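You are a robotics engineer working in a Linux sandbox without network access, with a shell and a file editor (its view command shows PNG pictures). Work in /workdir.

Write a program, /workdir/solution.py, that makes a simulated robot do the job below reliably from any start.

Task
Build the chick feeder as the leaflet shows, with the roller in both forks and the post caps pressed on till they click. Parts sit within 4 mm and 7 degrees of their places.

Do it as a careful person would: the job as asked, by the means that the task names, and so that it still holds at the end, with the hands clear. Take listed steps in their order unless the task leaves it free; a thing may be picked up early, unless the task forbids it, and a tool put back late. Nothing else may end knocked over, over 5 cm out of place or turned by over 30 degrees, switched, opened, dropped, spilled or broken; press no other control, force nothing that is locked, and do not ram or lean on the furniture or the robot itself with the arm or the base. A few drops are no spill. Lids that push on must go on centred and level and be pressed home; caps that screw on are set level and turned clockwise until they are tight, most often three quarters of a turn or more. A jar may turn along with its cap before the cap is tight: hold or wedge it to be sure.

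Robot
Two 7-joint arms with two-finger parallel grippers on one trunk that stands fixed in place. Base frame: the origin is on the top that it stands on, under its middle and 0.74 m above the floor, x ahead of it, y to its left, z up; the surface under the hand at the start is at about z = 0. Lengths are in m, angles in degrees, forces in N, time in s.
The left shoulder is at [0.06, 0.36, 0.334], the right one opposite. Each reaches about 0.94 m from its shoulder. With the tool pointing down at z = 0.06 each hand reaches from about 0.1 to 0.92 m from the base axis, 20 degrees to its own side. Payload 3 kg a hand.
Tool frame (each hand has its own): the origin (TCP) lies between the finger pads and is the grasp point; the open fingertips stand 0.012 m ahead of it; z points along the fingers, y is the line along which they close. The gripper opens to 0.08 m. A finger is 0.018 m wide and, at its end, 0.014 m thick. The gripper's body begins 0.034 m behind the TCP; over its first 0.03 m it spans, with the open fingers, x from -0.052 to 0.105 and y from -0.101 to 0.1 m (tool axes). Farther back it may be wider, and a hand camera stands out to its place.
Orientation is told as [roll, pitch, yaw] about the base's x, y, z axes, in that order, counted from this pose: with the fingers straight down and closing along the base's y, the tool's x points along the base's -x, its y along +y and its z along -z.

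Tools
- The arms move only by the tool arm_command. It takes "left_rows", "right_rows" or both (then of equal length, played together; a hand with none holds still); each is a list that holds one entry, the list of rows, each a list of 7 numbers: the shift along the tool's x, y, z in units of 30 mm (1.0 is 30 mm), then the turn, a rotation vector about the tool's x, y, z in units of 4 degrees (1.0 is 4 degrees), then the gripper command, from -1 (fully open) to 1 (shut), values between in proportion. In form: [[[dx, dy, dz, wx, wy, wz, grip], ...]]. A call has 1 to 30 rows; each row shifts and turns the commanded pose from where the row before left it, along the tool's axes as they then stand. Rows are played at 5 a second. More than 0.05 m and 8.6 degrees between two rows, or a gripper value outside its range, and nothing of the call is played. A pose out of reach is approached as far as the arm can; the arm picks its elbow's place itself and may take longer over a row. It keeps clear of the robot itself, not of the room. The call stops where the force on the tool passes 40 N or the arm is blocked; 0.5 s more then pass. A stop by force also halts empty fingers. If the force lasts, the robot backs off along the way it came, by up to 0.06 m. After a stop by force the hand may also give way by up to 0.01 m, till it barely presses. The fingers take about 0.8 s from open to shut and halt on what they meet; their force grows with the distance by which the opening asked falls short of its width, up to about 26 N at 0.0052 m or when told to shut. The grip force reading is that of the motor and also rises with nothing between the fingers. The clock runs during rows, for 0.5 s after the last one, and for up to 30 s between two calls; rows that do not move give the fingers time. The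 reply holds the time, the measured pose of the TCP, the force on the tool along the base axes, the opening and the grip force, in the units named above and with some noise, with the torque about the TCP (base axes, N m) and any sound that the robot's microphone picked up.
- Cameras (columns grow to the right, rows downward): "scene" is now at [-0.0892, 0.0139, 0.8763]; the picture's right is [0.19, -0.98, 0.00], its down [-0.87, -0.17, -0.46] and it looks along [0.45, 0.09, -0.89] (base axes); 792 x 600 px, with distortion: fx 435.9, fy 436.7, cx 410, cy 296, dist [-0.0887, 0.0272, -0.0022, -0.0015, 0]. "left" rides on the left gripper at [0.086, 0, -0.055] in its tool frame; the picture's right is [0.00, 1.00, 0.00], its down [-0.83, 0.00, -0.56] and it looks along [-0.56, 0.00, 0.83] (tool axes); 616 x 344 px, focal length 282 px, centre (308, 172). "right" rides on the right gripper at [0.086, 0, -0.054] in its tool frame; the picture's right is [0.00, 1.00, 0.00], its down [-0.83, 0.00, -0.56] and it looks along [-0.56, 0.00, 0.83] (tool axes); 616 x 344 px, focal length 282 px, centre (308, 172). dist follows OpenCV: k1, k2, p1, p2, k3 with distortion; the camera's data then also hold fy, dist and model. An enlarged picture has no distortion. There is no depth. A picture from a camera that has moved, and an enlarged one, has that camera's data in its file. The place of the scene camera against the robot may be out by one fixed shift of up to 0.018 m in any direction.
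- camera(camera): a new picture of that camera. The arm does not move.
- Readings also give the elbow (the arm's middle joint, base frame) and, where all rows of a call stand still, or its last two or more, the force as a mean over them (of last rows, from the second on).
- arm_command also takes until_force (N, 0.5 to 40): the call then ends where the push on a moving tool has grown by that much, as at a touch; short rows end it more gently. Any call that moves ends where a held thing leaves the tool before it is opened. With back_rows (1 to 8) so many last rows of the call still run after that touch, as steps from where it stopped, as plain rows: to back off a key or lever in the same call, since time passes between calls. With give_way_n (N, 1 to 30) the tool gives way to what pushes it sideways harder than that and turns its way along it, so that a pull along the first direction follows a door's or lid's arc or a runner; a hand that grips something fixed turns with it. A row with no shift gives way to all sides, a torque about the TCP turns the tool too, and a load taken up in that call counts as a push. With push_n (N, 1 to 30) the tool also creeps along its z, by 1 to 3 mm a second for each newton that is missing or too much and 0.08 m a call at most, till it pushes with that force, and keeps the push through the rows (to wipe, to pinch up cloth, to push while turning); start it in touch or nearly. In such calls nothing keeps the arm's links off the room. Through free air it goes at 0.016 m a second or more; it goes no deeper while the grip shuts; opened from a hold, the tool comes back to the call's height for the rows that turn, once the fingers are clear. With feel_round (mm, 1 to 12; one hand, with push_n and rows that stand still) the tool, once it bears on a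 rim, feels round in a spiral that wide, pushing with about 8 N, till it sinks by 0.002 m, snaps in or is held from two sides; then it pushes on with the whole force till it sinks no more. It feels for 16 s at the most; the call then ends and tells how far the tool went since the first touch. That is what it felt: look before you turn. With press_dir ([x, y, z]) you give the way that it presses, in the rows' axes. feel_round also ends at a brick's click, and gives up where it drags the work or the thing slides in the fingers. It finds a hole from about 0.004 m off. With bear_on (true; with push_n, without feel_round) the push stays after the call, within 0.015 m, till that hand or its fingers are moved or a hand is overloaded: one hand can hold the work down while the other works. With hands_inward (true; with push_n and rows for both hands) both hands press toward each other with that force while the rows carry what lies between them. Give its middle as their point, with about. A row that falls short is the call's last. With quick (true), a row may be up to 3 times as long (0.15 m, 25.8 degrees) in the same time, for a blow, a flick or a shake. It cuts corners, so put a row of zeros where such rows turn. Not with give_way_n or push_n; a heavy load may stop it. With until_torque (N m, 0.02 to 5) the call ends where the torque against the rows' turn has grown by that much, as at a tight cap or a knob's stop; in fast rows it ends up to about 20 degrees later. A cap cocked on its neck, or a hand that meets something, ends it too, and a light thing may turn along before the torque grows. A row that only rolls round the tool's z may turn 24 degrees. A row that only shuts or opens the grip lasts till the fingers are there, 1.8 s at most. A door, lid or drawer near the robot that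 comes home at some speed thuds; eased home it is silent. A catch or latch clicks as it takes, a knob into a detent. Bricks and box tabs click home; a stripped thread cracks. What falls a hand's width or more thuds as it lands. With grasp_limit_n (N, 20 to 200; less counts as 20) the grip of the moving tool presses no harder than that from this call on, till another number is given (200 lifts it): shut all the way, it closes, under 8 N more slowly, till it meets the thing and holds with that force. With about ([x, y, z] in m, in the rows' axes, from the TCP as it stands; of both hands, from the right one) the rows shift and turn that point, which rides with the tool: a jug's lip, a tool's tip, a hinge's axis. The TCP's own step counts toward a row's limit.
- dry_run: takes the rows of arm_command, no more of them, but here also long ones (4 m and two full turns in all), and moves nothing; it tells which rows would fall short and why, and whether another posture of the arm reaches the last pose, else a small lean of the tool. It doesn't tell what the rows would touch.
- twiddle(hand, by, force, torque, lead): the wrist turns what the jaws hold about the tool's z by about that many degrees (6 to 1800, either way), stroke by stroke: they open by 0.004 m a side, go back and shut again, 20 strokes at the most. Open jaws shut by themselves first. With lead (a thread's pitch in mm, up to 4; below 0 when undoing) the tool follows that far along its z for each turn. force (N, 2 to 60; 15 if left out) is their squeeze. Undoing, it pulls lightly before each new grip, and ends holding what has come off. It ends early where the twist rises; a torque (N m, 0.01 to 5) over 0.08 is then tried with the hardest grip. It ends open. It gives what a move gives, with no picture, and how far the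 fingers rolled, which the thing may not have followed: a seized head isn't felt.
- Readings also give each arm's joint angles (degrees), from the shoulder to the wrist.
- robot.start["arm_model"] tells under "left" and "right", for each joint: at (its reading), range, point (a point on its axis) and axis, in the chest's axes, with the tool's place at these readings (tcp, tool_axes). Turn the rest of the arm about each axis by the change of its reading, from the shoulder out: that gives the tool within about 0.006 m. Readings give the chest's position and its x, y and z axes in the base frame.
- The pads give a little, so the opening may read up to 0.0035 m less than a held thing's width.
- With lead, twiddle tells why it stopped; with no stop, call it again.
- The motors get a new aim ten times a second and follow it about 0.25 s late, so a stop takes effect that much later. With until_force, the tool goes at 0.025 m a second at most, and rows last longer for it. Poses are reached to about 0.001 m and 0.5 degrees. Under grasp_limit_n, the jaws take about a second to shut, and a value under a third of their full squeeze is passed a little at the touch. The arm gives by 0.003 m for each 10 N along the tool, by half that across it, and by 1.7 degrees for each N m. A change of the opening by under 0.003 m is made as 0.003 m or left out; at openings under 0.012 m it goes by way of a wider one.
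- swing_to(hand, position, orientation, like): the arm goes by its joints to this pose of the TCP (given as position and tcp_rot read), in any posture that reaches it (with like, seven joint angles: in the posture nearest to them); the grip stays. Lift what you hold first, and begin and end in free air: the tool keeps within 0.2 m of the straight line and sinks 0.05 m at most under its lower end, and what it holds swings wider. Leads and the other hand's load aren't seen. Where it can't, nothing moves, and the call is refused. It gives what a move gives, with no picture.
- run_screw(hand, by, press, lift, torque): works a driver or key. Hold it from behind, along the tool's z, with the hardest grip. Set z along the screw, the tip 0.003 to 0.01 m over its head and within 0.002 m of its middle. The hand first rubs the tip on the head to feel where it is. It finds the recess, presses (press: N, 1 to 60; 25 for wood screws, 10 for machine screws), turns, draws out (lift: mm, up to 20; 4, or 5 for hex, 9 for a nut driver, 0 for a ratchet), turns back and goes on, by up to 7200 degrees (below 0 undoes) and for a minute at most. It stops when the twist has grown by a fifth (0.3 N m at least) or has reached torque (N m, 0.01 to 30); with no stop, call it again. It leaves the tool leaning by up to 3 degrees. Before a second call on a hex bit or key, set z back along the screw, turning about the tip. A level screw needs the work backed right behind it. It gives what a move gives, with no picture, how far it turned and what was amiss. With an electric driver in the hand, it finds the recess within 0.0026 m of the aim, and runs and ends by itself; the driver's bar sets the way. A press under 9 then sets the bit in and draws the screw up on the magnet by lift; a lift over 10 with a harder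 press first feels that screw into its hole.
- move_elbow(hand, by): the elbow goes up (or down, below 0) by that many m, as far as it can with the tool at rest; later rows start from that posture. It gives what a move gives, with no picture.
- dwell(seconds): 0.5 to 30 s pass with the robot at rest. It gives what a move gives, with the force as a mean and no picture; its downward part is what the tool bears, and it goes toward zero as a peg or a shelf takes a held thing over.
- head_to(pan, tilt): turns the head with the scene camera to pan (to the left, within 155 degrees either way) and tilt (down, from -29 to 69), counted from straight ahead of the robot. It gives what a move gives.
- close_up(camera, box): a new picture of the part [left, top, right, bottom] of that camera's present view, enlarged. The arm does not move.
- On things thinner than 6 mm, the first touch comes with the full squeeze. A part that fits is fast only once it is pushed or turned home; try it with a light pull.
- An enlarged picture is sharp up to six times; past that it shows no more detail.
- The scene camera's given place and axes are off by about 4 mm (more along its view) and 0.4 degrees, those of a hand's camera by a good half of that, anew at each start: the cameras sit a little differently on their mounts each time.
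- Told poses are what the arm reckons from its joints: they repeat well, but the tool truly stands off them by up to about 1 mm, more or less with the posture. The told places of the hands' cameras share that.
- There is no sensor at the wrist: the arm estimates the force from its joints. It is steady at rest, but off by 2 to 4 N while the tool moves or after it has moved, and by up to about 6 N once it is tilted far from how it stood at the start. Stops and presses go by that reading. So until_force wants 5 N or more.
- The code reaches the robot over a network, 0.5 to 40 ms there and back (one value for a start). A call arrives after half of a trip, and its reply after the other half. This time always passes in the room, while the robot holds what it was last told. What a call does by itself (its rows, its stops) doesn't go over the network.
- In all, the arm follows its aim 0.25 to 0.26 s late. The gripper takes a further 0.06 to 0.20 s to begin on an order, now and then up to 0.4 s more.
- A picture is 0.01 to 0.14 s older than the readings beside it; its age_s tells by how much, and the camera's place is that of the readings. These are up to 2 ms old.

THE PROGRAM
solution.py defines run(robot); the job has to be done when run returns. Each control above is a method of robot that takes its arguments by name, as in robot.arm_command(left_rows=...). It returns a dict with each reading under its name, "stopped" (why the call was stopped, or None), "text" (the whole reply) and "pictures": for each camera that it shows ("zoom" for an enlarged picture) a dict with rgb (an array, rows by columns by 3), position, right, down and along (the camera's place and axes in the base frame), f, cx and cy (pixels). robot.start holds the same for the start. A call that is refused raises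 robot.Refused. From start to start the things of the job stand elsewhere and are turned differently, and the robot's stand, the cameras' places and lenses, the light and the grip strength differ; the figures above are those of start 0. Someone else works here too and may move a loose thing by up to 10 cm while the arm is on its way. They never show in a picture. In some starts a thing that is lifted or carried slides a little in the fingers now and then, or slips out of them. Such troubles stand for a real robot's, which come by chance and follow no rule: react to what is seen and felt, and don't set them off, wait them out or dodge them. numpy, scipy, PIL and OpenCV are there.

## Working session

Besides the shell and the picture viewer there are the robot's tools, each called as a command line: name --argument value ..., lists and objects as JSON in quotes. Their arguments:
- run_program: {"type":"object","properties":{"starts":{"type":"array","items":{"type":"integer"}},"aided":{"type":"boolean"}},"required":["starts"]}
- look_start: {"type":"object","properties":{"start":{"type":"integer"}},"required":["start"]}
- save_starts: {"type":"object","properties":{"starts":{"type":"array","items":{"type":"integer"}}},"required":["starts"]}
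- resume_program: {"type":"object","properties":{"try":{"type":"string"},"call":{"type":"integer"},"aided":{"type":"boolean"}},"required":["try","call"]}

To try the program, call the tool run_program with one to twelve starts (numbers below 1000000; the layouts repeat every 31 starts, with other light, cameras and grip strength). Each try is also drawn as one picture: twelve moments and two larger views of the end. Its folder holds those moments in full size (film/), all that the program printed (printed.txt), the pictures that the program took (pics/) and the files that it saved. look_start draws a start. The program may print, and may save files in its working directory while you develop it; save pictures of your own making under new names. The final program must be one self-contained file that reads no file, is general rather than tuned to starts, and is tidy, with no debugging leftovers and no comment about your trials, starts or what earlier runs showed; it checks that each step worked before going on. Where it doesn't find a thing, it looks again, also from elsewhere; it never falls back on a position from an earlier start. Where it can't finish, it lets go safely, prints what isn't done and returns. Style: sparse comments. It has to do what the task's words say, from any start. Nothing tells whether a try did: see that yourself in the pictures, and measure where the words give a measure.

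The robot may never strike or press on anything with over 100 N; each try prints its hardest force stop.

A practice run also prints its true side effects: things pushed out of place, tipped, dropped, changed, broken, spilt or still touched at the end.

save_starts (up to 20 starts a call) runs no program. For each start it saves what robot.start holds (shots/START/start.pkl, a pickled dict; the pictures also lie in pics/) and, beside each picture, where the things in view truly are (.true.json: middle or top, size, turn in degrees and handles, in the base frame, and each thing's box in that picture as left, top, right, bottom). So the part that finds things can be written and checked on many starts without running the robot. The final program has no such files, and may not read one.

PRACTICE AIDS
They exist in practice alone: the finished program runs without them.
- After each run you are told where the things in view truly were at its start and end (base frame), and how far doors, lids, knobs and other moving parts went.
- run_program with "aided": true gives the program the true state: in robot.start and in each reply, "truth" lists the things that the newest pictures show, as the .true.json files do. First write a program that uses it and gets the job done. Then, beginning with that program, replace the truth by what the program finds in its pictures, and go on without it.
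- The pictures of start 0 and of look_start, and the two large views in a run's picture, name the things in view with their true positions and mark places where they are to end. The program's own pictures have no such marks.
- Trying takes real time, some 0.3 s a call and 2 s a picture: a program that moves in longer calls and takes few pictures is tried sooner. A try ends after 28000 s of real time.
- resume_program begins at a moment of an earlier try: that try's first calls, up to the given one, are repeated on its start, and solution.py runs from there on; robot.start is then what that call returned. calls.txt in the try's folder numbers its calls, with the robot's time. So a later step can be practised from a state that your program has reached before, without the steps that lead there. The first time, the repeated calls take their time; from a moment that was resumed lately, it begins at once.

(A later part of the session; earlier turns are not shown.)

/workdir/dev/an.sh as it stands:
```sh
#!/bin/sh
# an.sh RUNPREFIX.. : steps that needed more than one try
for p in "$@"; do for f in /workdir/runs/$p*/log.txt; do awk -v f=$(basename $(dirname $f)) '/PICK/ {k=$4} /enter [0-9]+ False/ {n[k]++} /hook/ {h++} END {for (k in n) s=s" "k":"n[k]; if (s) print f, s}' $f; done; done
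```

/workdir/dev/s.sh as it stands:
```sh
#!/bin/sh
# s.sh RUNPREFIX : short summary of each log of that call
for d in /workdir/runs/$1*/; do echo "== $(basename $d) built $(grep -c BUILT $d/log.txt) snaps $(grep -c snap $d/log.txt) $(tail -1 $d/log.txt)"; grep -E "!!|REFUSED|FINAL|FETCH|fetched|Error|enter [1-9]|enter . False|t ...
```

run_program --starts '[229,230,231,232,233,234,235,236,237,238,239,316]' --aided true

```text
start 229: the program ran to its end; ended at 580 s after 479 calls; force stops 0; side effects: none; picture: runs/069_start229/film.png
truly, at the start (base frame, m): feed trough middle [0.116, 0.03, 0.02], turned 80.0 degrees; wire hoop middle [0.415, -0.15, 0.052], turned -90.0 degrees; wire hoop middle [0.415, -0.194, 0.052], turned -90.0 degrees; wire hoop middle [0.415, -0.238, 0.052], turned -90.0 degrees; wire hoop middle [0.415, -0.282, 0.052], turned -90.0 degrees; wire hoop middle [0.415, -0.326, 0.052], turned -90.0 degrees; trough divider middle [0.28, -0.15, 0.033], turned -90.0 degrees; forked post middle [0.375, 0.48, 0.076], turned -90.0 degrees; trough divider middle [0.28, -0.2, 0.033], turned -90.0 degrees; forked post middle [0.375, 0.405, 0.076], turned -90.0 degrees; guard roller middle [0.34, 0.335, 0.017], turned 0.0 degrees; post cap middle [0.317, -0.278, 0.009], turned 115.0 degrees; post cap middle [0.22, -0.019, 0.009], turned 33.0 degrees; leaflet middle [0.621, -0.003, 0.133], turned -85.0 degrees; feeder base middle [0.385, 0.09, 0.019], turned -90.0 degrees
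truly, at the end (base frame, m): feed trough middle [0.385, 0.091, 0.051], turned 90.0 degrees; wire hoop middle [0.385, -0.006, 0.064], turned -90.0 degrees; wire hoop middle [0.386, 0.092, 0.064], turned -90.0 degrees; wire hoop middle [0.384, 0.042, 0.064], turned -90.0 degrees; wire hoop middle [0.384, 0.138, 0.064], turned -89.0 degrees; wire hoop middle [0.385, 0.186, 0.064], turned -90.0 degrees; trough divider middle [0.385, 0.067, 0.063], turned -90.0 degrees; forked post middle [0.385, -0.053, 0.087], turned 90.0 degrees; trough divider middle [0.385, 0.115, 0.063], turned -90.0 degrees; forked post middle [0.385, 0.233, 0.087], turned -90.0 degrees; guard roller middle [0.386, 0.09, 0.136], turned -90.0 degrees; post cap middle [0.385, 0.234, 0.16], turned 180.0 degrees; post cap middle [0.385, -0.053, 0.16], turned 0.0 degrees
The feeder is built.

start 230: the program ran to its end; ended at 688 s after 667 calls; force stops 0; side effects: none; picture: runs/069_start230/film.png
truly, at the start (base frame, m): feed trough middle [0.24, -0.21, 0.02], turned -90.0 degrees; wire hoop middle [0.415, -0.449, 0.052], turned -90.0 degrees; wire hoop middle [0.415, -0.493, 0.052], turned -90.0 degrees; wire hoop middle [0.415, -0.537, 0.052], turned -90.0 degrees; wire hoop middle [0.415, -0.581, 0.052], turned -90.0 degrees; wire hoop middle [0.415, -0.625, 0.052], turned -90.0 degrees; trough divider middle [0.28, -0.45, 0.033], turned -90.0 degrees; forked post middle [0.375, 0.18, 0.076], turned -90.0 degrees; trough divider middle [0.28, -0.5, 0.033], turned -90.0 degrees; forked post middle [0.375, 0.105, 0.076], turned -90.0 degrees; guard roller middle [0.127, -0.142, 0.013], turned 87.0 degrees; leaflet middle [0.608, -0.16, 0.133], turned -77.0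 degrees; feeder base middle [0.385, -0.21, 0.019], turned -90.0 degrees
truly, at the end (base frame, m): feed trough middle [0.386, -0.21, 0.051], turned -90.0 degrees; wire hoop middle [0.386, -0.114, 0.064], turned -90.0 degrees; wire hoop middle [0.386, -0.306, 0.064], turned -90.0 degrees; wire hoop middle [0.386, -0.256, 0.064], turned -90.0 degrees; wire hoop middle [0.385, -0.21, 0.064], turned -90.0 degrees; wire hoop middle [0.385, -0.16, 0.064], turned -90.0 degrees; trough divider middle [0.386, -0.186, 0.063], turned -90.0 degrees; forked post middle [0.385, -0.067, 0.087], turned -90.0 degrees; trough divider middle [0.386, -0.233, 0.063], turned -90.0 degrees; forked post middle [0.386, -0.352, 0.087], turned -90.0 degrees; guard roller middle [0.386, -0.21, 0.136], turned 90.0 degrees; post cap middle [0.386, -0.352, 0.16], turned 0.0 degrees; post cap middle [0.385, -0.067, 0.16], turned 0.0 degrees
The feeder is built.

start 231: the program ran to its end; ended at 648 s after 728 calls; force stops 0; side effects: none; picture: runs/069_start231/film.png
truly, at the start (base frame, m): feed trough middle [0.131, -0.134, 0.02], turned 74.0 degrees; wire hoop middle [0.415, -0.049, 0.052], turned -90.0 degrees; wire hoop middle [0.415, -0.093, 0.052], turned -90.0 degrees; wire hoop middle [0.415, -0.137, 0.052], turned -90.0 degrees; wire hoop middle [0.415, -0.181, 0.052], turned -90.0 degrees; wire hoop middle [0.415, -0.225, 0.052], turned -90.0 degrees; trough divider middle [0.28, -0.05, 0.033], turned -90.0 degrees; forked post middle [0.375, 0.58, 0.076], turned -90.0 degrees; trough divider middle [0.28, -0.1, 0.033], turned -90.0 degrees; forked post middle [0.375, 0.505, 0.076], turned -90.0 degrees; guard roller middle [0.253, 0.259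, 0.013], turned -99.0 degrees; post cap middle [0.187, 0.047, 0.009], turned -146.0 degrees; post cap middle [0.253, -0.258, 0.009], turned -18.0 degrees; leaflet middle [0.625, 0.213, 0.133], turned -77.0 degrees; feeder base middle [0.385, 0.19, 0.019], turned -90.0 degrees
truly, at the end (base frame, m): feed trough middle [0.386, 0.19, 0.051], turned 90.0 degrees; wire hoop middle [0.385, 0.094, 0.064], turned -90.0 degrees; wire hoop middle [0.385, 0.144, 0.064], turned -90.0 degrees; wire hoop middle [0.384, 0.238, 0.064], turned -89.0 degrees; wire hoop middle [0.386, 0.19, 0.064], turned -90.0 degrees; wire hoop middle [0.385, 0.286, 0.064], turned -90.0 degrees; trough divider middle [0.386, 0.166, 0.063], turned 90.0 degrees; forked post middle [0.385, 0.047, 0.087], turned 90.0 degrees; trough divider middle [0.386, 0.214, 0.063], turned -90.0 degrees; forked post middle [0.385, 0.334, 0.087], turned -90.0 degrees; guard roller middle [0.385, 0.193, 0.136], turned -90.0 degrees; post cap middle [0.385, 0.047, 0.16], turned 179.0 degrees; post cap middle [0.385, 0.335, 0.16], turned 0.0 degrees
The feeder is built.

start 232: the program ran to its end; ended at 619 s after 488 calls; force stops 0; side effects: none; picture: runs/069_start232/film.png
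truly, at the start (base frame, m): feed trough middle [0.146, -0.172, 0.02], turned 29.0 degrees; wire hoop middle [0.415, -0.35, 0.052], turned -90.0 degrees; wire hoop middle [0.415, -0.394, 0.052], turned -90.0 degrees; wire hoop middle [0.415, -0.438, 0.052], turned -90.0 degrees; wire hoop middle [0.415, -0.482, 0.052], turned -90.0 degrees; wire hoop middle [0.415, -0.526, 0.052], turned -90.0 degrees; trough divider middle [0.28, -0.35, 0.033], turned -90.0 degrees; forked post middle [0.375, 0.28, 0.076], turned -90.0 degrees; trough divider middle [0.28, -0.4, 0.033], turned -90.0 degrees; forked post middle [0.375, 0.205, 0.076], turned -90.0 degrees; guard roller middle [0.172, 0.158, 0.013], turned -102.0 degrees; post cap middle [0.479, -0.591, 0.009], turned -51.0 degrees; post cap middle [0.604, -0.416, 0.009], turned 118.0 degrees; leaflet middle [0.67, -0.135, 0.133], turned -86.0 degrees; feeder base middle [0.385, -0.11, 0.019], turned -90.0 degrees
truly, at the end (base frame, m): feed trough middle [0.385, -0.11, 0.051], turned -90.0 degrees; wire hoop middle [0.385, -0.206, 0.064], turned -90.0 degrees; wire hoop middle [0.386, -0.014, 0.064], turned -90.0 degrees; wire hoop middle [0.386, -0.158, 0.064], turned -90.0 degrees; wire hoop middle [0.386, -0.11, 0.064], turned -90.0 degrees; wire hoop middle [0.386, -0.061, 0.064], turned -90.0 degrees; trough divider middle [0.385, -0.134, 0.063], turned -90.0 degrees; forked post middle [0.385, 0.033, 0.087], turned -90.0 degrees; trough divider middle [0.385, -0.087, 0.063], turned -90.0 degrees; forked post middle [0.385, -0.253, 0.087], turned -90.0 degrees; guard roller middle [0.386, -0.11, 0.136], turned -90.0 degrees; post cap middle [0.385, -0.254, 0.16], turned 0.0 degrees; post cap middle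 [0.385, 0.033, 0.16], turned 179.0 degrees
The feeder is built.

start 233: the program ran to its end; ended at 725 s after 644 calls; force stops 0; side effects: none; picture: runs/069_start233/film.png
truly, at the start (base frame, m): feed trough middle [0.168, -0.089, 0.02], turned 76.0 degrees; wire hoop middle [0.365, -0.299, 0.052], turned -90.0 degrees; wire hoop middle [0.365, -0.343, 0.052], turned -90.0 degrees; wire hoop middle [0.365, -0.387, 0.052], turned -90.0 degrees; wire hoop middle [0.365, -0.431, 0.052], turned -90.0 degrees; wire hoop middle [0.365, -0.475, 0.052], turned -90.0 degrees; trough divider middle [0.23, -0.3, 0.033], turned -90.0 degrees; forked post middle [0.325, 0.33, 0.076], turned -90.0 degrees; trough divider middle [0.23, -0.35, 0.033], turned -90.0 degrees; forked post middle [0.325, 0.255, 0.076], turned -90.0 degrees; guard roller middle [0.086, 0.143, 0.013], turned -27.0 degrees; post cap middle [0.184, -0.254, 0.009], turned 155.0 degrees; leaflet middle [0.604, -0.128, 0.133], turned -99.0 degrees; feeder base middle [0.335, -0.06, 0.019], turned -90.0 degrees
truly, at the end (base frame, m): feed trough middle [0.335, -0.06, 0.051], turned 90.0 degrees; wire hoop middle [0.335, -0.156, 0.064], turned -90.0 degrees; wire hoop middle [0.335, -0.11, 0.064], turned -90.0 degrees; wire hoop middle [0.335, -0.012, 0.064], turned -90.0 degrees; wire hoop middle [0.335, -0.06, 0.064], turned 90.0 degrees; wire hoop middle [0.336, 0.034, 0.064], turned -90.0 degrees; trough divider middle [0.335, -0.084, 0.063], turned -90.0 degrees; forked post middle [0.335, 0.083, 0.087], turned -90.0 degrees; trough divider middle [0.335, -0.036, 0.063], turned -90.0 degrees; forked post middle [0.335, -0.203, 0.087], turned -90.0 degrees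; guard roller middle [0.335, -0.058, 0.136], turned -90.0 degrees; post cap middle [0.335, -0.203, 0.16], turned -180.0 degrees; post cap middle [0.335, 0.083, 0.16], turned 90.0 degrees
The feeder is built.

start 234: the program ran to its end; ended at 611 s after 487 calls; force stops 0; side effects: none; picture: runs/069_start234/film.png
truly, at the start (base frame, m): feed trough middle [0.138, 0.053, 0.02], turned -107.0 degrees; wire hoop middle [0.415, -0.25, 0.052], turned -90.0 degrees; wire hoop middle [0.415, -0.294, 0.052], turned -90.0 degrees; wire hoop middle [0.415, -0.338, 0.052], turned -90.0 degrees; wire hoop middle [0.415, -0.382, 0.052], turned -90.0 degrees; wire hoop middle [0.415, -0.426, 0.052], turned -90.0 degrees; trough divider middle [0.28, -0.25, 0.033], turned -90.0 degrees; forked post middle [0.375, 0.38, 0.076], turned -90.0 degrees; trough divider middle [0.28, -0.3, 0.033], turned -90.0 degrees; forked post middle [0.375, 0.305, 0.076], turned -90.0 degrees; guard roller middle [0.504, 0.025, 0.013], turned -98.0 degrees; post cap middle [0.303, -0.406, 0.009], turned 64.0 degrees; post cap middle [0.119, -0.195, 0.009], turned -3.0 degrees; leaflet middle [0.666, -0.073, 0.133], turned -88.0 degrees; feeder base middle [0.385, -0.01, 0.019], turned -90.0 degrees
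truly, at the end (base frame, m): feed trough middle [0.386, -0.009, 0.051], turned -90.0 degrees; wire hoop middle [0.386, -0.106, 0.064], turned -90.0 degrees; wire hoop middle [0.385, -0.058, 0.064], turned -90.0 degrees; wire hoop middle [0.386, -0.01, 0.064], turned -90.0 degrees; wire hoop middle [0.385, 0.086, 0.064], turned -90.0 degrees; wire hoop middle [0.385, 0.038, 0.064], turned -90.0 degrees; trough divider middle [0.386, -0.033, 0.063], turned -90.0 degrees; forked post middle [0.385, 0.134, 0.087], turned -90.0 degrees; trough divider middle [0.386, 0.015, 0.063], turned -90.0 degrees; forked post middle [0.385, -0.153, 0.087], turned -90.0 degrees; guard roller middle [0.385, -0.009, 0.136], turned 90.0 degrees; post cap middle [0.385, 0.134, 0.16], turned 0.0 degrees; post cap middle [0.385, -0.153, 0.16], turned 0.0 degrees
The feeder is built.

start 235: the program ran to its end; ended at 636 s after 579 calls; force stops 0; side effects: none; picture: runs/069_start235/film.png
truly, at the start (base frame, m): feed trough middle [0.134, 0.129, 0.02], turned 90.0 degrees; wire hoop middle [0.415, -0.05, 0.052], turned -90.0 degrees; wire hoop middle [0.415, -0.094, 0.052], turned -90.0 degrees; wire hoop middle [0.415, -0.138, 0.052], turned -90.0 degrees; wire hoop middle [0.415, -0.182, 0.052], turned -90.0 degrees; wire hoop middle [0.415, -0.226, 0.052], turned -90.0 degrees; trough divider middle [0.28, -0.05, 0.033], turned -90.0 degrees; forked post middle [0.375, 0.58, 0.076], turned -90.0 degrees; trough divider middle [0.28, -0.1, 0.033], turned -90.0 degrees; forked post middle [0.375, 0.505, 0.076], turned -90.0 degrees; guard roller middle [0.265, 0.17, 0.013], turned -95.0 degrees; post cap middle [0.196, -0.105, 0.009], turned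 -38.0 degrees; post cap middle [0.056, -0.179, 0.009], turned -87.0 degrees; leaflet middle [0.653, 0.135, 0.133], turned -94.0 degrees; feeder base middle [0.385, 0.19, 0.019], turned -90.0 degrees
truly, at the end (base frame, m): feed trough middle [0.386, 0.19, 0.051], turned 90.0 degrees; wire hoop middle [0.385, 0.094, 0.064], turned -90.0 degrees; wire hoop middle [0.385, 0.238, 0.064], turned -90.0 degrees; wire hoop middle [0.385, 0.142, 0.064], turned -90.0 degrees; wire hoop middle [0.386, 0.19, 0.064], turned -90.0 degrees; wire hoop middle [0.386, 0.287, 0.064], turned -90.0 degrees; trough divider middle [0.386, 0.166, 0.063], turned -90.0 degrees; forked post middle [0.385, 0.046, 0.087], turned 90.0 degrees; trough divider middle [0.386, 0.214, 0.063], turned -90.0 degrees; forked post middle [0.385, 0.333, 0.087], turned -90.0 degrees; guard roller middle [0.386, 0.192, 0.136], turned -90.0 degrees; post cap middle [0.385, 0.046, 0.16], turned 0.0 degrees; post cap middle [0.385, 0.333, 0.16], turned 179.0 degrees
The feeder is built.

start 236: the program ran to its end; ended at 662 s after 511 calls; force stops 0; side effects: none; picture: runs/069_start236/film.png
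truly, at the start (base frame, m): feed trough middle [0.176, 0.002, 0.02], turned 100.0 degrees; wire hoop middle [0.415, -0.249, 0.052], turned -90.0 degrees; wire hoop middle [0.415, -0.293, 0.052], turned -90.0 degrees; wire hoop middle [0.415, -0.337, 0.052], turned -90.0 degrees; wire hoop middle [0.415, -0.381, 0.052], turned -90.0 degrees; wire hoop middle [0.415, -0.425, 0.052], turned -90.0 degrees; trough divider middle [0.28, -0.25, 0.033], turned -90.0 degrees; forked post middle [0.375, 0.38, 0.076], turned -90.0 degrees; trough divider middle [0.28, -0.3, 0.033], turned -90.0 degrees; forked post middle [0.375, 0.305, 0.076], turned -90.0 degrees; guard roller middle [0.528, 0.249, 0.013], turned 89.0 degrees; post cap middle [0.32, -0.354, 0.009], turned -5.0 degrees; post cap middle [0.316, -0.455, 0.009], turned -134.0 degrees; leaflet middle [0.643, -0.14, 0.133], turned -91.0 degrees; feeder base middle [0.385, -0.01, 0.019], turned -90.0 degrees
truly, at the end (base frame, m): feed trough middle [0.384, -0.011, 0.051], turned 90.0 degrees; wire hoop middle [0.385, -0.106, 0.064], turned -91.0 degrees; wire hoop middle [0.385, -0.059, 0.064], turned -91.0 degrees; wire hoop middle [0.385, -0.011, 0.064], turned -90.0 degrees; wire hoop middle [0.386, 0.087, 0.064], turned -90.0 degrees; wire hoop middle [0.385, 0.037, 0.064], turned -91.0 degrees; trough divider middle [0.384, -0.035, 0.063], turned -90.0 degrees; forked post middle [0.386, 0.134, 0.087], turned -90.0 degrees; trough divider middle [0.384, 0.013, 0.063], turned -90.0 degrees; forked post middle [0.385, -0.153, 0.087], turned -90.0 degrees; guard roller middle [0.386, -0.012, 0.136], turned 90.0 degrees; post cap middle [0.385, -0.154, 0.16], turned -1.0 degrees; post cap middle [0.386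, 0.136, 0.16], turned -91.0 degrees
The feeder is built.

start 237: the program ran to its end; ended at 621 s after 505 calls; force stops 0; side effects: none; picture: runs/069_start237/film.png
truly, at the start (base frame, m): feed trough middle [0.134, 0.087, 0.02], turned 104.0 degrees; wire hoop middle [0.415, -0.149, 0.052], turned -90.0 degrees; wire hoop middle [0.415, -0.193, 0.052], turned -90.0 degrees; wire hoop middle [0.415, -0.237, 0.052], turned -90.0 degrees; wire hoop middle [0.415, -0.281, 0.052], turned -90.0 degrees; wire hoop middle [0.415, -0.325, 0.052], turned -90.0 degrees; trough divider middle [0.28, -0.15, 0.033], turned -90.0 degrees; forked post middle [0.375, 0.48, 0.076], turned -90.0 degrees; trough divider middle [0.28, -0.2, 0.033], turned -90.0 degrees; forked post middle [0.375, 0.405, 0.076], turned -90.0 degrees; guard roller middle [0.34, 0.335, 0.017], turned 0.0 degrees; post cap middle [0.236, -0.021, 0.009], turned 57.0 degrees; post cap middle [0.31, -0.278, 0.009], turned 20.0 degrees; leaflet middle [0.615, 0.076, 0.133], turned -99.0 degrees; feeder base middle [0.385, 0.09, 0.019], turned -90.0 degrees
truly, at the end (base frame, m): feed trough middle [0.384, 0.091, 0.051], turned 90.0 degrees; wire hoop middle [0.385, -0.004, 0.064], turned -90.0 degrees; wire hoop middle [0.385, 0.043, 0.064], turned -90.0 degrees; wire hoop middle [0.385, 0.09, 0.064], turned -90.0 degrees; wire hoop middle [0.385, 0.138, 0.064], turned -90.0 degrees; wire hoop middle [0.386, 0.187, 0.064], turned -90.0 degrees; trough divider middle [0.384, 0.067, 0.063], turned -90.0 degrees; forked post middle [0.385, -0.053, 0.087], turned 90.0 degrees; trough divider middle [0.384, 0.115, 0.063], turned -90.0 degrees; forked post middle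 [0.385, 0.233, 0.087], turned -90.0 degrees; guard roller middle [0.385, 0.092, 0.136], turned -90.0 degrees; post cap middle [0.385, 0.234, 0.16], turned 90.0 degrees; post cap middle [0.385, -0.053, 0.16], turned 0.0 degrees
The feeder is built.

start 238: the program ran to its end; ended at 636 s after 507 calls; force stops 0; side effects: none; picture: runs/069_start238/film.png
truly, at the start (base frame, m): feed trough middle [0.171, 0.153, 0.02], turned -112.0 degrees; wire hoop middle [0.415, -0.15, 0.052], turned -90.0 degrees; wire hoop middle [0.415, -0.194, 0.052], turned -90.0 degrees; wire hoop middle [0.415, -0.238, 0.052], turned -90.0 degrees; wire hoop middle [0.415, -0.282, 0.052], turned -90.0 degrees; wire hoop middle [0.415, -0.326, 0.052], turned -90.0 degrees; trough divider middle [0.28, -0.15, 0.033], turned -90.0 degrees; forked post middle [0.375, 0.48, 0.076], turned -90.0 degrees; trough divider middle [0.28, -0.2, 0.033], turned -90.0 degrees; forked post middle [0.375, 0.405, 0.076], turned -90.0 degrees; guard roller middle [0.34, 0.335, 0.017], turned 0.0 degrees; post cap middle [0.357, -0.426, 0.009], turned -149.0 degrees; post cap middle [0.216, -0.024, 0.009], turned -155.0 degrees; leaflet middle [0.617, 0.003, 0.133], turned -78.0 degrees; feeder base middle [0.385, 0.09, 0.019], turned -90.0 degrees
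truly, at the end (base frame, m): feed trough middle [0.385, 0.09, 0.051], turned -90.0 degrees; wire hoop middle [0.385, -0.007, 0.064], turned -90.0 degrees; wire hoop middle [0.385, 0.088, 0.064], turned -90.0 degrees; wire hoop middle [0.385, 0.041, 0.064], turned -90.0 degrees; wire hoop middle [0.386, 0.138, 0.064], turned -91.0 degrees; wire hoop middle [0.385, 0.186, 0.064], turned -90.0 degrees; trough divider middle [0.385, 0.065, 0.063], turned -90.0 degrees; forked post middle [0.385, -0.053, 0.087], turned 90.0 degrees; trough divider middle [0.385, 0.113, 0.063], turned -90.0 degrees; forked post middle [0.385, 0.233, 0.087], turned -89.0 degrees; guard roller middle [0.385, 0.092, 0.136], turned -90.0 degrees; post cap middle [0.385, 0.233, 0.16], turned 91.0 degrees; post cap middle [0.385, -0.053, 0.16], turned 180.0 degrees
The feeder is built.

start 239: the program ran to its end; ended at 795 s after 609 calls; force stops 0; side effects: none; picture: runs/069_start239/film.png
truly, at the start (base frame, m): feed trough middle [0.237, 0.162, 0.02], turned 104.0 degrees; wire hoop middle [0.415, -0.05, 0.052], turned -90.0 degrees; wire hoop middle [0.415, -0.094, 0.052], turned -90.0 degrees; wire hoop middle [0.415, -0.138, 0.052], turned -90.0 degrees; wire hoop middle [0.415, -0.182, 0.052], turned -90.0 degrees; wire hoop middle [0.415, -0.226, 0.052], turned -90.0 degrees; trough divider middle [0.28, -0.05, 0.033], turned -90.0 degrees; forked post middle [0.375, 0.58, 0.076], turned -90.0 degrees; trough divider middle [0.28, -0.1, 0.033], turned -90.0 degrees; forked post middle [0.375, 0.505, 0.076], turned -90.0 degrees; guard roller middle [0.34, 0.435, 0.017], turned 0.0 degrees; post cap middle [0.064, 0.056, 0.009], turned -2.0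 degrees; post cap middle [0.181, 0.0, 0.009], turned 102.0 degrees; leaflet middle [0.665, 0.287, 0.133], turned -89.0 degrees; feeder base middle [0.385, 0.19, 0.019], turned -90.0 degrees
truly, at the end (base frame, m): feed trough middle [0.386, 0.189, 0.051], turned 90.0 degrees; wire hoop middle [0.386, 0.095, 0.064], turned -90.0 degrees; wire hoop middle [0.385, 0.189, 0.064], turned -90.0 degrees; wire hoop middle [0.386, 0.141, 0.064], turned -90.0 degrees; wire hoop middle [0.386, 0.237, 0.064], turned -90.0 degrees; wire hoop middle [0.386, 0.284, 0.064], turned -90.0 degrees; trough divider middle [0.386, 0.165, 0.063], turned -90.0 degrees; forked post middle [0.386, 0.046, 0.087], turned 90.0 degrees; trough divider middle [0.386, 0.214, 0.063], turned -90.0 degrees; forked post middle [0.385, 0.332, 0.087], turned -90.0 degrees; guard roller middle [0.386, 0.188, 0.136], turned 90.0 degrees; post cap middle [0.385, 0.332, 0.16], turned 89.0 degrees; post cap middle [0.386, 0.046, 0.16], turned 179.0 degrees
The feeder is built.

start 316: the program ran to its end; ended at 777 s after 1036 calls; force stops 0; side effects: none; picture: runs/069_start316/film.png
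truly, at the start (base frame, m): feed trough middle [0.165, -0.14, 0.02], turned -104.0 degrees; wire hoop middle [0.415, -0.449, 0.052], turned -90.0 degrees; wire hoop middle [0.415, -0.493, 0.052], turned -90.0 degrees; wire hoop middle [0.415, -0.537, 0.052], turned -90.0 degrees; wire hoop middle [0.415, -0.581, 0.052], turned -90.0 degrees; wire hoop middle [0.415, -0.625, 0.052], turned -90.0 degrees; trough divider middle [0.28, -0.45, 0.033], turned -90.0 degrees; forked post middle [0.375, 0.18, 0.076], turned -90.0 degrees; trough divider middle [0.28, -0.5, 0.033], turned -90.0 degrees; forked post middle [0.375, 0.105, 0.076], turned -90.0 degrees; guard roller middle [0.34, 0.035, 0.017], turned 0.0 degrees; post cap middle [0.225, -0.343, 0.009], turned -175.0 degrees; leaflet middle [0.638, -0.244, 0.133], turned -82.0 degrees; feeder base middle [0.385, -0.21, 0.019], turned -90.0 degrees
truly, at the end (base frame, m): feed trough middle [0.386, -0.209, 0.051], turned -90.0 degrees; wire hoop middle [0.386, -0.306, 0.064], turned -90.0 degrees; wire hoop middle [0.386, -0.257, 0.064], turned -90.0 degrees; wire hoop middle [0.386, -0.209, 0.064], turned -90.0 degrees; wire hoop middle [0.386, -0.161, 0.064], turned -90.0 degrees; wire hoop middle [0.386, -0.113, 0.064], turned 90.0 degrees; trough divider middle [0.386, -0.184, 0.063], turned -90.0 degrees; forked post middle [0.386, -0.067, 0.087], turned -90.0 degrees; trough divider middle [0.387, -0.233, 0.063], turned -90.0 degrees; forked post middle [0.385, -0.352, 0.087], turned -90.0 degrees; guard roller middle [0.386, -0.208, 0.136], turned -90.0 degrees; post cap middle [0.386, -0.067, 0.16], turned -180.0 degrees; post cap middle [0.385, -0.352, 0.16], turned 90.0 degrees
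The feeder is built.
```

```bash
cd /workdir && dev/s.sh 069; dev/an.sh 069
```

```text
== 069_start229 built 13 snaps 2 END t=580 calls 479 real 876 cpu 99
 !! Moved the cap lies otherwise than it seemed
 FINAL trough 1.0/0 divider 1.0/0 hoop 2.2/2 post 0.5/0 roller 1.0/18 cap 1.0/0
== 069_start230 built 13 snaps 2 END t=688 calls 667 real 1048 cpu 157
 FETCH cap [93.3 -533.3 0.0][0.0 0.0 169.7]
 fetched True [590.9 -520.4 0.0][0.2 0.0 -100.5]
 !! Moved the divider has been moved
 FINAL trough 1.0/0 divider 1.4/0 hoop 2.2/3 post 1.5/0 roller 1.0/0 cap 1.4/0
== 069_start231 built 13 snaps 2 END t=648 calls 728 real 1010 cpu 116
 FETCH roller [253.5 259.6 15.0][0.0 0.0 80.5]
 fetched True [230.0 120.3 13.0][0.3 0.1 110.3]
 !! Moved the roller has been moved
 FINAL trough 1.0/0 divider 1.0/0 hoop 2.0/2 post 1.1/1 roller 3.0/0 cap 2.0/1
== 069_start232 built 13 snaps 2 END t=619 calls 488 real 916 cpu 106
 !! Dropped the cap slipped out of the fingers
 FINAL trough 0.0/0 divider 1.0/0 hoop 1.4/2 post 0.5/0 roller 1.0/0 cap 1.0/0
== 069_start233 built 13 snaps 2 END t=725 calls 644 real 1156 cpu 179
 FETCH cap [184.5 -254.3 -0.0][0.0 0.0 154.8]
 fetched False [184.5 -254.3 -0.0][0.0 0.0 154.8]
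 FETCH cap [184.5 -254.3 -0.0][0.0 0.0 154.8]
 fetched True [150.2 -160.0 0.0][-0.1 -0.0 155.0]
 #612 REFUSED swing_to {'hand': 'right', 'position': [0.4632342357244522, -0.6147897673420691, 0.18268002481882
 !! Refusal the right arm cannot swing there: it found no way there; nothing moved
 FINAL trough 0.0/0 divider 0.0/0 hoop 2.2/3 post 0.5/0 roller 2.0/0 cap 0.0/0
== 069_start234 built 13 snaps 2 END t=611 calls 487 real 879 cpu 99
 FETCH roller [503.7 25.8 15.0][0.0 0.0 81.6]
 fetched True [550.6 359.1 13.0][0.1 -0.1 81.7]
 FINAL trough 1.4/0 divider 1.4/0 hoop 1.0/0 post 1.1/0 roller 1.0/0 cap 1.0/0
== 069_start235 built 13 snaps 2 END t=636 calls 579 real 984 cpu 101
 FETCH roller [264.6 170.4 15.0][0.0 0.0 -95.4]
 fetched True [229.8 160.1 13.0][0.0 -0.2 -95.4]
 enter 0 False -1.3
 enter 1 True -5.7
 #538 REFUSED swing_to {'hand': 'left', 'position': [0.0566165844758333, -0.17948562036939533, 0.10192048132139
 !! Refusal the left arm cannot swing there: it found no way there; nothing moved
 FINAL trough 1.0/0 divider 1.0/0 hoop 1.4/2 post 1.1/0 roller 2.2/0 cap 1.0/0
== 069_start236 built 13 snaps 2 END t=662 calls 511 real 983 cpu 106
 enter 1 True -5.8
 enter 0 False 2.7
 enter 1 True -5.0
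 FINAL trough 1.4/0 divider 1.4/0 hoop 1.4/3 post 1.5/2 roller 2.2/0 cap 3.2/2
== 069_start237 built 13 snaps 2 END t=621 calls 505 real 936 cpu 99
 enter 0 False -1.7
 enter 1 True -5.3
 FINAL trough 1.4/0 divider 1.4/0 hoop 2.0/2 post 0.5/0 roller 2.0/0 cap 1.0/0
== 069_start238 built 13 snaps 2 END t=636 calls 507 real 940 cpu 106
 enter 0 False -0.9
 enter 1 True -6.0
 FINAL trough 0.0/0 divider 1.0/0 hoop 2.0/3 post 0.5/0 roller 2.0/0 cap 0.0/0
== 069_start239 built 13 snaps 2 END t=795 calls 609 real 1103 cpu 112
 FETCH cap [64.2 54.3 0.0][0.0 0.0 178.9]
 fetched True [230.1 -239.4 0.0][0.2 0.1 -91.1]
 enter 0 False -1.9
 enter 1 False -1.8
 enter 2 False -2.1
 enter 3 True -5.7
 enter 0 False -0.7
 enter 1 False -1.3
 enter 2 True -23.5
 #504 REFUSED swing_to {'hand': 'left', 'position': [0.4262846576766802, 0.5182842519525741, 0.1210083849081034
== 069_start316 built 13 snaps 2 END t=777 calls 1036 real 1300 cpu 183
 FETCH cap [225.3 -343.0 0.0][0.0 0.0 95.3]
 !! Moved the cap has been moved
 FETCH cap [90.1 -561.3 0.0][0.0 0.0 33.4]
 fetched True [590.1 -560.0 0.0][0.0 0.0 -56.8]
 FINAL trough 1.4/0 divider 2.2/0 hoop 1.4/0 post 1.1/0 roller 2.2/0 cap 1.0/0
069_start235  cap:1
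069_start236  cap:1
069_start237  cap:1
069_start238  cap:1
069_start239  hoop:5
```

```bash
cd /workdir && grep -n "FINAL" -B22 dev/dbg.py | cut -c1-220 | head -60; grep -h FINAL runs/06*/log.txt runs/05*/log.txt | grep -o "roller [0-9.]*/[0-9]*" | sort | uniq -c | sort -k3 | head -40
```

```text
106-wrap(Planner,'rescue',lambda *a:STATE.update(cpu=time.process_time()),lambda p,r,*a:say('  rescue',r and '%.1f'%r.cost,r and fT(r.seat),'cpu %.1f'%(time.process_time()-STATE['cpu'])))
107-
108-_work=Job.work
109-def _w(self):
110-    try: _work(self)
111-    except Trouble: raise
112-    except Exception: say(traceback.format_exc()); raise
113-Job.work=_w
114-_complete=Job.complete
115-Job.complete=lambda self,step: step.part or _complete(self,step)
116-
117-def final_check(spy):
118-    th=spy.camera(camera='scene').get('truth')
119-    if not th: return
120-    b=[x for e in LOG for x in e['truth'] or [] if x['name']=='feeder base']; out=[]
121-    if not b: return
122-    B=shift(*b[0]['centre'][:2],0)@spin(z=b[0]['yaw'])
123-    P={'feed trough':([0],51),'trough divider':(DIVIDER_AT,63),'wire hoop':(HOOP_AT,64),'forked post':(POST_AT,86.5),'guard roller':([0],136),'post cap':(POST_AT,160)}
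124-    for n,(xs,z) in P.items():
125-        c=[x for x in th if x['name']==n]
126-        e=[min([np.linalg.norm(carry(B,np.array([a,0,z])*MM)-x['centre'])*1000 for x in c] or [99]) for a in xs]
127-        out.append('%s %.1f/%d'%(n.split()[-1],max(e),max([x['tilt'] for x in c] or [99])))
128:    say('FINAL',*out)
      5 roller 0.0/0
      1 roller 0.0/18
     18 roller 1.0/0
      1 roller 1.0/18
      1 roller 1.0/54
      7 roller 1.4/0
      1 roller 1.4/18
     16 roller 2.0/0
     10 roller 2.2/0
      2 roller 3.0/0
      1 roller 3.2/0
      1 roller 4.5/0
```

```bash
cd /workdir; sed -n 1,110p src/b_shapes.py
```

```text
# ---------------------------------------------------------------- shapes

def box(x, y, z):
    """A box from its extents in mm; one number stands for plus and minus that much."""
    span = np.array([(-e, e) if np.isscalar(e) else sorted(e) for e in (x, y, z)], float) * MM
    return span.mean(1), (span[:, 1] - span[:, 0]) / 2


def grid(x, y, z):
    """Points in m from coordinates in mm."""
    return np.array(list(itertools.product(*(np.atleast_1d(e) for e in (x, y, z))))) * MM


def box_edges(solid):
    middle, half = solid
    corners = [np.array(s) for s in itertools.product((-1, 1), repeat=3)]
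    return [(middle + half * a, middle + half * b)
            for a, b in itertools.combinations(corners, 2) if np.abs(a - b).sum() == 2]


def outline(points, closed=True):
    points = np.array(points, float) * MM
    return list(zip(points, np.roll(points, -1, 0)))[:None if closed else -1]


def rectangle(x, y, z, at=0.0):
    return outline([(at + a * x, b * y, z) for a, b in ((-1, -1), (1, -1), (1, 1), (-1, 1))])


def circle(x, y, z, radius):
    angles = np.arange(10) * np.pi / 5
    radius /= np.cos(np.pi / 10)
    return outline([(x + radius * np.cos(a), y + radius * np.sin(a), z) for a in angles])


def along(a, b, step, margin=0.0):
    length = np.linalg.norm(b - a)
    count = max(1, int(round(length / step)))
    margin = min(margin / length, 0.3)
    return a + np.outer(margin + (1 - 2 * margin) * (np.arange(count) + 0.5) / count, b - a)


class Shape:
    """A part as boxes and round rods, with the sharp edges and the rounded rims that show in a picture."""

    def __init__(self, name, boxes=(), rods=(), edges=(), rims=(), twins=(), step=4 * MM):
        self.name, self.boxes, self.rods = name, list(boxes), list(rods)
        self.twins = [np.eye(4)] + list(twins)
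        lines = [(a, b, 0.0) for a, b in edges] + [(a, b, s * r) for a, b, r in [*rods, *rims] for s in (-1, 1)]
        spots = [along(a, b, step, 0.5 * MM + abs(r) / 2) for a, b, r in lines]
        self.line = np.concatenate([[i] * len(s) for i, s in enumerate(spots)] or [[]]).astype(int)
        self.spots = np.vstack(spots or [np.zeros((0, 3))])
        self.tangent = np.array([unit(b - a) for a, b, _ in lines]).reshape(-1, 3)[self.line]
        self.radius = np.array([r for _, _, r in lines])[self.line]
        self.run = np.array([np.linalg.norm(b - a) / len(s) for (a, b, _), s in zip(lines, spots)])[self.line]

        self.blocks = [(pose(middle), half) for middle, half in self.boxes]
        for a, b, r in self.rods:
            x = unit(b - a)
            y = unit(np.cross(np.eye(3)[np.argmin(np.abs(x))], x))
            frame = pose((a + b) / 2, np.column_stack([x, y, np.cross(x, y)]))
            self.blocks.append((frame, np.array([np.linalg.norm(b - a) / 2, r, r])))
        signs = np.array(list(itertools.product((-1, 1), repeat=3)))
        self.corners = np.vstack([carry(frame, signs * half) for frame, half in self.blocks])
        self.middle = (self.corners.min(0) + self.corners.max(0)) / 2
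        self.half = np.ptp(self.corners, axis=0) / 2
        self.radii = np.sqrt(self.half @ self.half - self.half ** 2)

    def turned(self, T, rotation):
        """The pose T, turned about the middle and in the shape's own axes."""
        return T @ pose(self.middle, rotation[:3, :3]) @ pose(-self.middle)


HOOP_AT = np.arange(-2, 3) * 48.0
HOOP_SPAN = 41.0
DIVIDER_AT = (-24.0, 24.0)
POST_AT = (-143.0, 143.0)
BASE_HEIGHT = 38 * MM
HALF_TURN = [spin(z=180)]


def base_shape():
    """Origin in the middle of the top face, x along the board."""
    edges = rectangle(170, 60, 0) + rectangle(120.8, 28.8, 0)
    for x in POST_AT:
        edges += rectangle(13.4, 13.4, 0, at=x)
    for x, y in itertools.product(HOOP_AT, (-HOOP_SPAN, HOOP_SPAN)):
        edges += circle(x, y, 0, 3.0)
    return Shape("base", [box(170, 60, (-38, 0))], edges=edges, twins=HALF_TURN, step=6 * MM)


def trough_shape():
    """Origin in the middle of the underside, x along it."""
    boxes = [box(120, 28, (0, 2))]
    edges = box_edges(box(120, 28, (0, 40))) + rectangle(117.8, 25.8, 40)
    for s in (-1, 1):
        boxes += [box(120, (25.8 * s, 28 * s), (0, 40)), box((117.8 * s, 120 * s), 28, (0, 40))]
        for x, k in itertools.product(DIVIDER_AT, (-1, 1)):
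            rib = [(3.25, 25.8), (3.25, 21.3), (5.5, 21.3), (5.5, 25.8)]
            edges += outline([(x + k * a, s * b, 38.2) for a, b in rib], closed=False)
    return Shape("trough", boxes, edges=edges, twins=HALF_TURN, step=5 * MM)


def divider_shape():
    """Origin in the middle of the lower edge, x through the plate."""
    plate = box(2.5, 25, (0, 58))
    over = shift(z=58 * MM) @ spin(x=180)
    return Shape("divider", [plate], edges=box_edges(plate), twins=HALF_TURN + [over, over @ spin(z=180)],
```

```bash
cd /workdir && grep FINAL runs/0[4-6]*/log.txt | grep -E "roller (3|4|5)\.|(trough|divider|hoop|post|cap) (3|4|5)\." | cut -c1-170; sed -n 110,204p src/b_shapes.py
```

```text
runs/055_start189/log.txt:FINAL trough 2.2/0 divider 2.2/0 hoop 3.0/3 post 1.1/1 roller 1.4/0 cap 1.4/1
runs/055_start194/log.txt:FINAL trough 1.4/0 divider 1.4/0 hoop 2.2/3 post 1.5/1 roller 3.2/0 cap 2.0/1
runs/055_start198/log.txt:FINAL trough 1.0/0 divider 1.4/0 hoop 2.0/3 post 1.1/1 roller 1.0/0 cap 3.0/1
runs/062_start218/log.txt:FINAL trough 1.0/0 divider 0.0/0 hoop 2.0/2 post 1.1/0 roller 3.0/0 cap 1.0/0
runs/062_start223/log.txt:FINAL trough 2.8/0 divider 2.8/0 hoop 3.2/3 post 1.5/0 roller 4.5/0 cap 285.0/180
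runs/063_start226/log.txt:FINAL trough 2.2/0 divider 2.2/0 hoop 3.2/3 post 1.5/0 roller 1.0/0 cap 1.4/0
runs/069_start231/log.txt:FINAL trough 1.0/0 divider 1.0/0 hoop 2.0/2 post 1.1/1 roller 3.0/0 cap 2.0/1
runs/069_start236/log.txt:FINAL trough 1.4/0 divider 1.4/0 hoop 1.4/3 post 1.5/2 roller 2.2/0 cap 3.2/2
    return Shape("divider", [plate], edges=box_edges(plate), twins=HALF_TURN + [over, over @ spin(z=180)],
                 step=2.5 * MM)


def hoop_shape():
    """Origin between the tips of the legs, y from leg to leg."""
    half = [(0, HOOP_SPAN, 2.5), (0, HOOP_SPAN, 73.2), (0, 21.2, 92.7)]
    path = [(x, -y, z) for x, y, z in half] + half[::-1]
    rods = [(a, b, 2.42 * MM) for a, b in outline(path, closed=False)]
    rims = [(*grid((-1, 1), y, z), 2.42 * MM) for _, y, z in path]
    return Shape("hoop", rods=rods, rims=rims, twins=HALF_TURN, step=3 * MM)


def post_shape():
    """Origin in the middle of the foot, x along the slot of the fork."""
    slot, root = 4.0, 119.0
    boxes = [box(13, 13, (0, root))] + [box(13, (slot * s, 13 * s), (root, 145)) for s in (-1, 1)]
    face = [(-13, 0), (13, 0), (13, 145), (slot, 145), (slot, root), (-slot, root), (-slot, 145), (-13, 145)]
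    edges = [e for x in (-13, 13) for e in outline([(x, y, z) for y, z in face])]
    edges += [e for y, z in face for e in outline([(-13, y, z), (13, y, z)], closed=False)]
    return Shape("post", boxes, edges=edges, twins=HALF_TURN, step=3 * MM)


def roller_shape():
    """Origin in the middle, x along the axle."""
    rods = [(*grid(ends, 0, 0), radius * MM) for ends, radius in (((-128.5, 128.5), 13), ((-153, -128.5), 3), ((128.5, 153), 3))]
    rims = [(a[::-1], b[::-1], rounding * MM) for x, radius, rounding in ((127.5, 11.8, 1.0), (152.5, 2.4, 0.5))
            for side in (-1, 1) for a, b in circle(0, 0, side * x, radius)]
    return Shape("roller", rods=rods, rims=rims, twins=HALF_TURN)


def cap_shape():
    """Origin in the middle of the open underside."""
    lid = box(17, 17, (0, 18))
    edges = box_edges(lid) + rectangle(13.4, 13.4, 0)
    return Shape("cap", [lid], edges=edges, twins=[spin(z=a) for a in (90, 180, 270)], step=2 * MM)


def leaflet_shape():
    """The printed side: origin in the middle of its lower edge, z up the sheet, x into it."""
    face = outline([(0, -210, 0), (0, 210, 0), (0, 210, 303), (0, -210, 303)])
    return Shape("leaflet", [box((0, 2), 210, (0, 303))], edges=face, step=10 * MM)


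BASE, TROUGH, DIVIDER, HOOP = base_shape(), trough_shape(), divider_shape(), hoop_shape()
POST, ROLLER, CAP, LEAFLET = post_shape(), roller_shape(), cap_shape(), leaflet_shape()


def lowest(placed):
    return min(carry(T, shape.corners)[:, 2].min() for shape, T in placed)


class Solids:
    """Boxes in the room, for lines of sight and for clearance."""

    def __init__(self, placed=()):
        blocks = [(T @ frame, half) for shape, T in placed for frame, half in shape.blocks]
        self.axes = np.array([T[:3, :3] for T, _ in blocks]).reshape(-1, 3, 3)
        self.middle = np.array([T[:3, 3] for T, _ in blocks]).reshape(-1, 3)
        self.half = np.array([half for _, half in blocks]).reshape(-1, 3)

    def local(self, points):
        return (points[None] - self.middle[:, None]) @ self.axes

    def hide(self, eye, points, grow=0.0):
        """Which of the points cannot be seen from the eye."""
        start = self.local(eye[None])
        way = self.local(points) - start
        way[np.abs(way) < 1e-9] = 1e-9
        half = self.half[:, None] + grow
        near, far = (-half - start) / way, (half - start) / way
        enter, leave = np.minimum(near, far).max(2), np.maximum(near, far).min(2)
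        return ((enter < leave) & (enter < 1) & (leave > 0)).any(0)

    def distance(self, points):
        """From each point to the nearest box; below zero inside one."""
        if not len(self.half):
            return np.full(len(points), 1.0)
        beyond = np.abs(self.local(points)) - self.half[:, None]
        return (np.linalg.norm(np.maximum(beyond, 0), axis=2) + np.minimum(beyond.max(2), 0)).min(0)

    def gap(self, other):
        """A lower bound of the distance between two sets of boxes."""
        between = other.middle[None] - self.middle[:, None]
        reach = np.linalg.norm(self.half, axis=1)[:, None] + np.linalg.norm(other.half, axis=1)
        rough = np.linalg.norm(between, axis=2) - reach
        i, j = np.nonzero(rough < 0.06)
        if not len(i):
            return 0.06
        A, B = self.axes[i].transpose(0, 2, 1), other.axes[j].transpose(0, 2, 1)
        crossed = unit(np.cross(A[:, :, None], B[:, None]).reshape(-1, 9, 3) + 1e-9)
        ways = np.concatenate([A, B, crossed], 1)
        gaps = (np.abs(ways @ between[i, j, :, None]) - np.abs(ways @ self.axes[i]) @ self.half[i, :, None]
                - np.abs(ways @ other.axes[j]) @ other.half[j, :, None])
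        return min(gaps.max(1).min(), 0.06)
```

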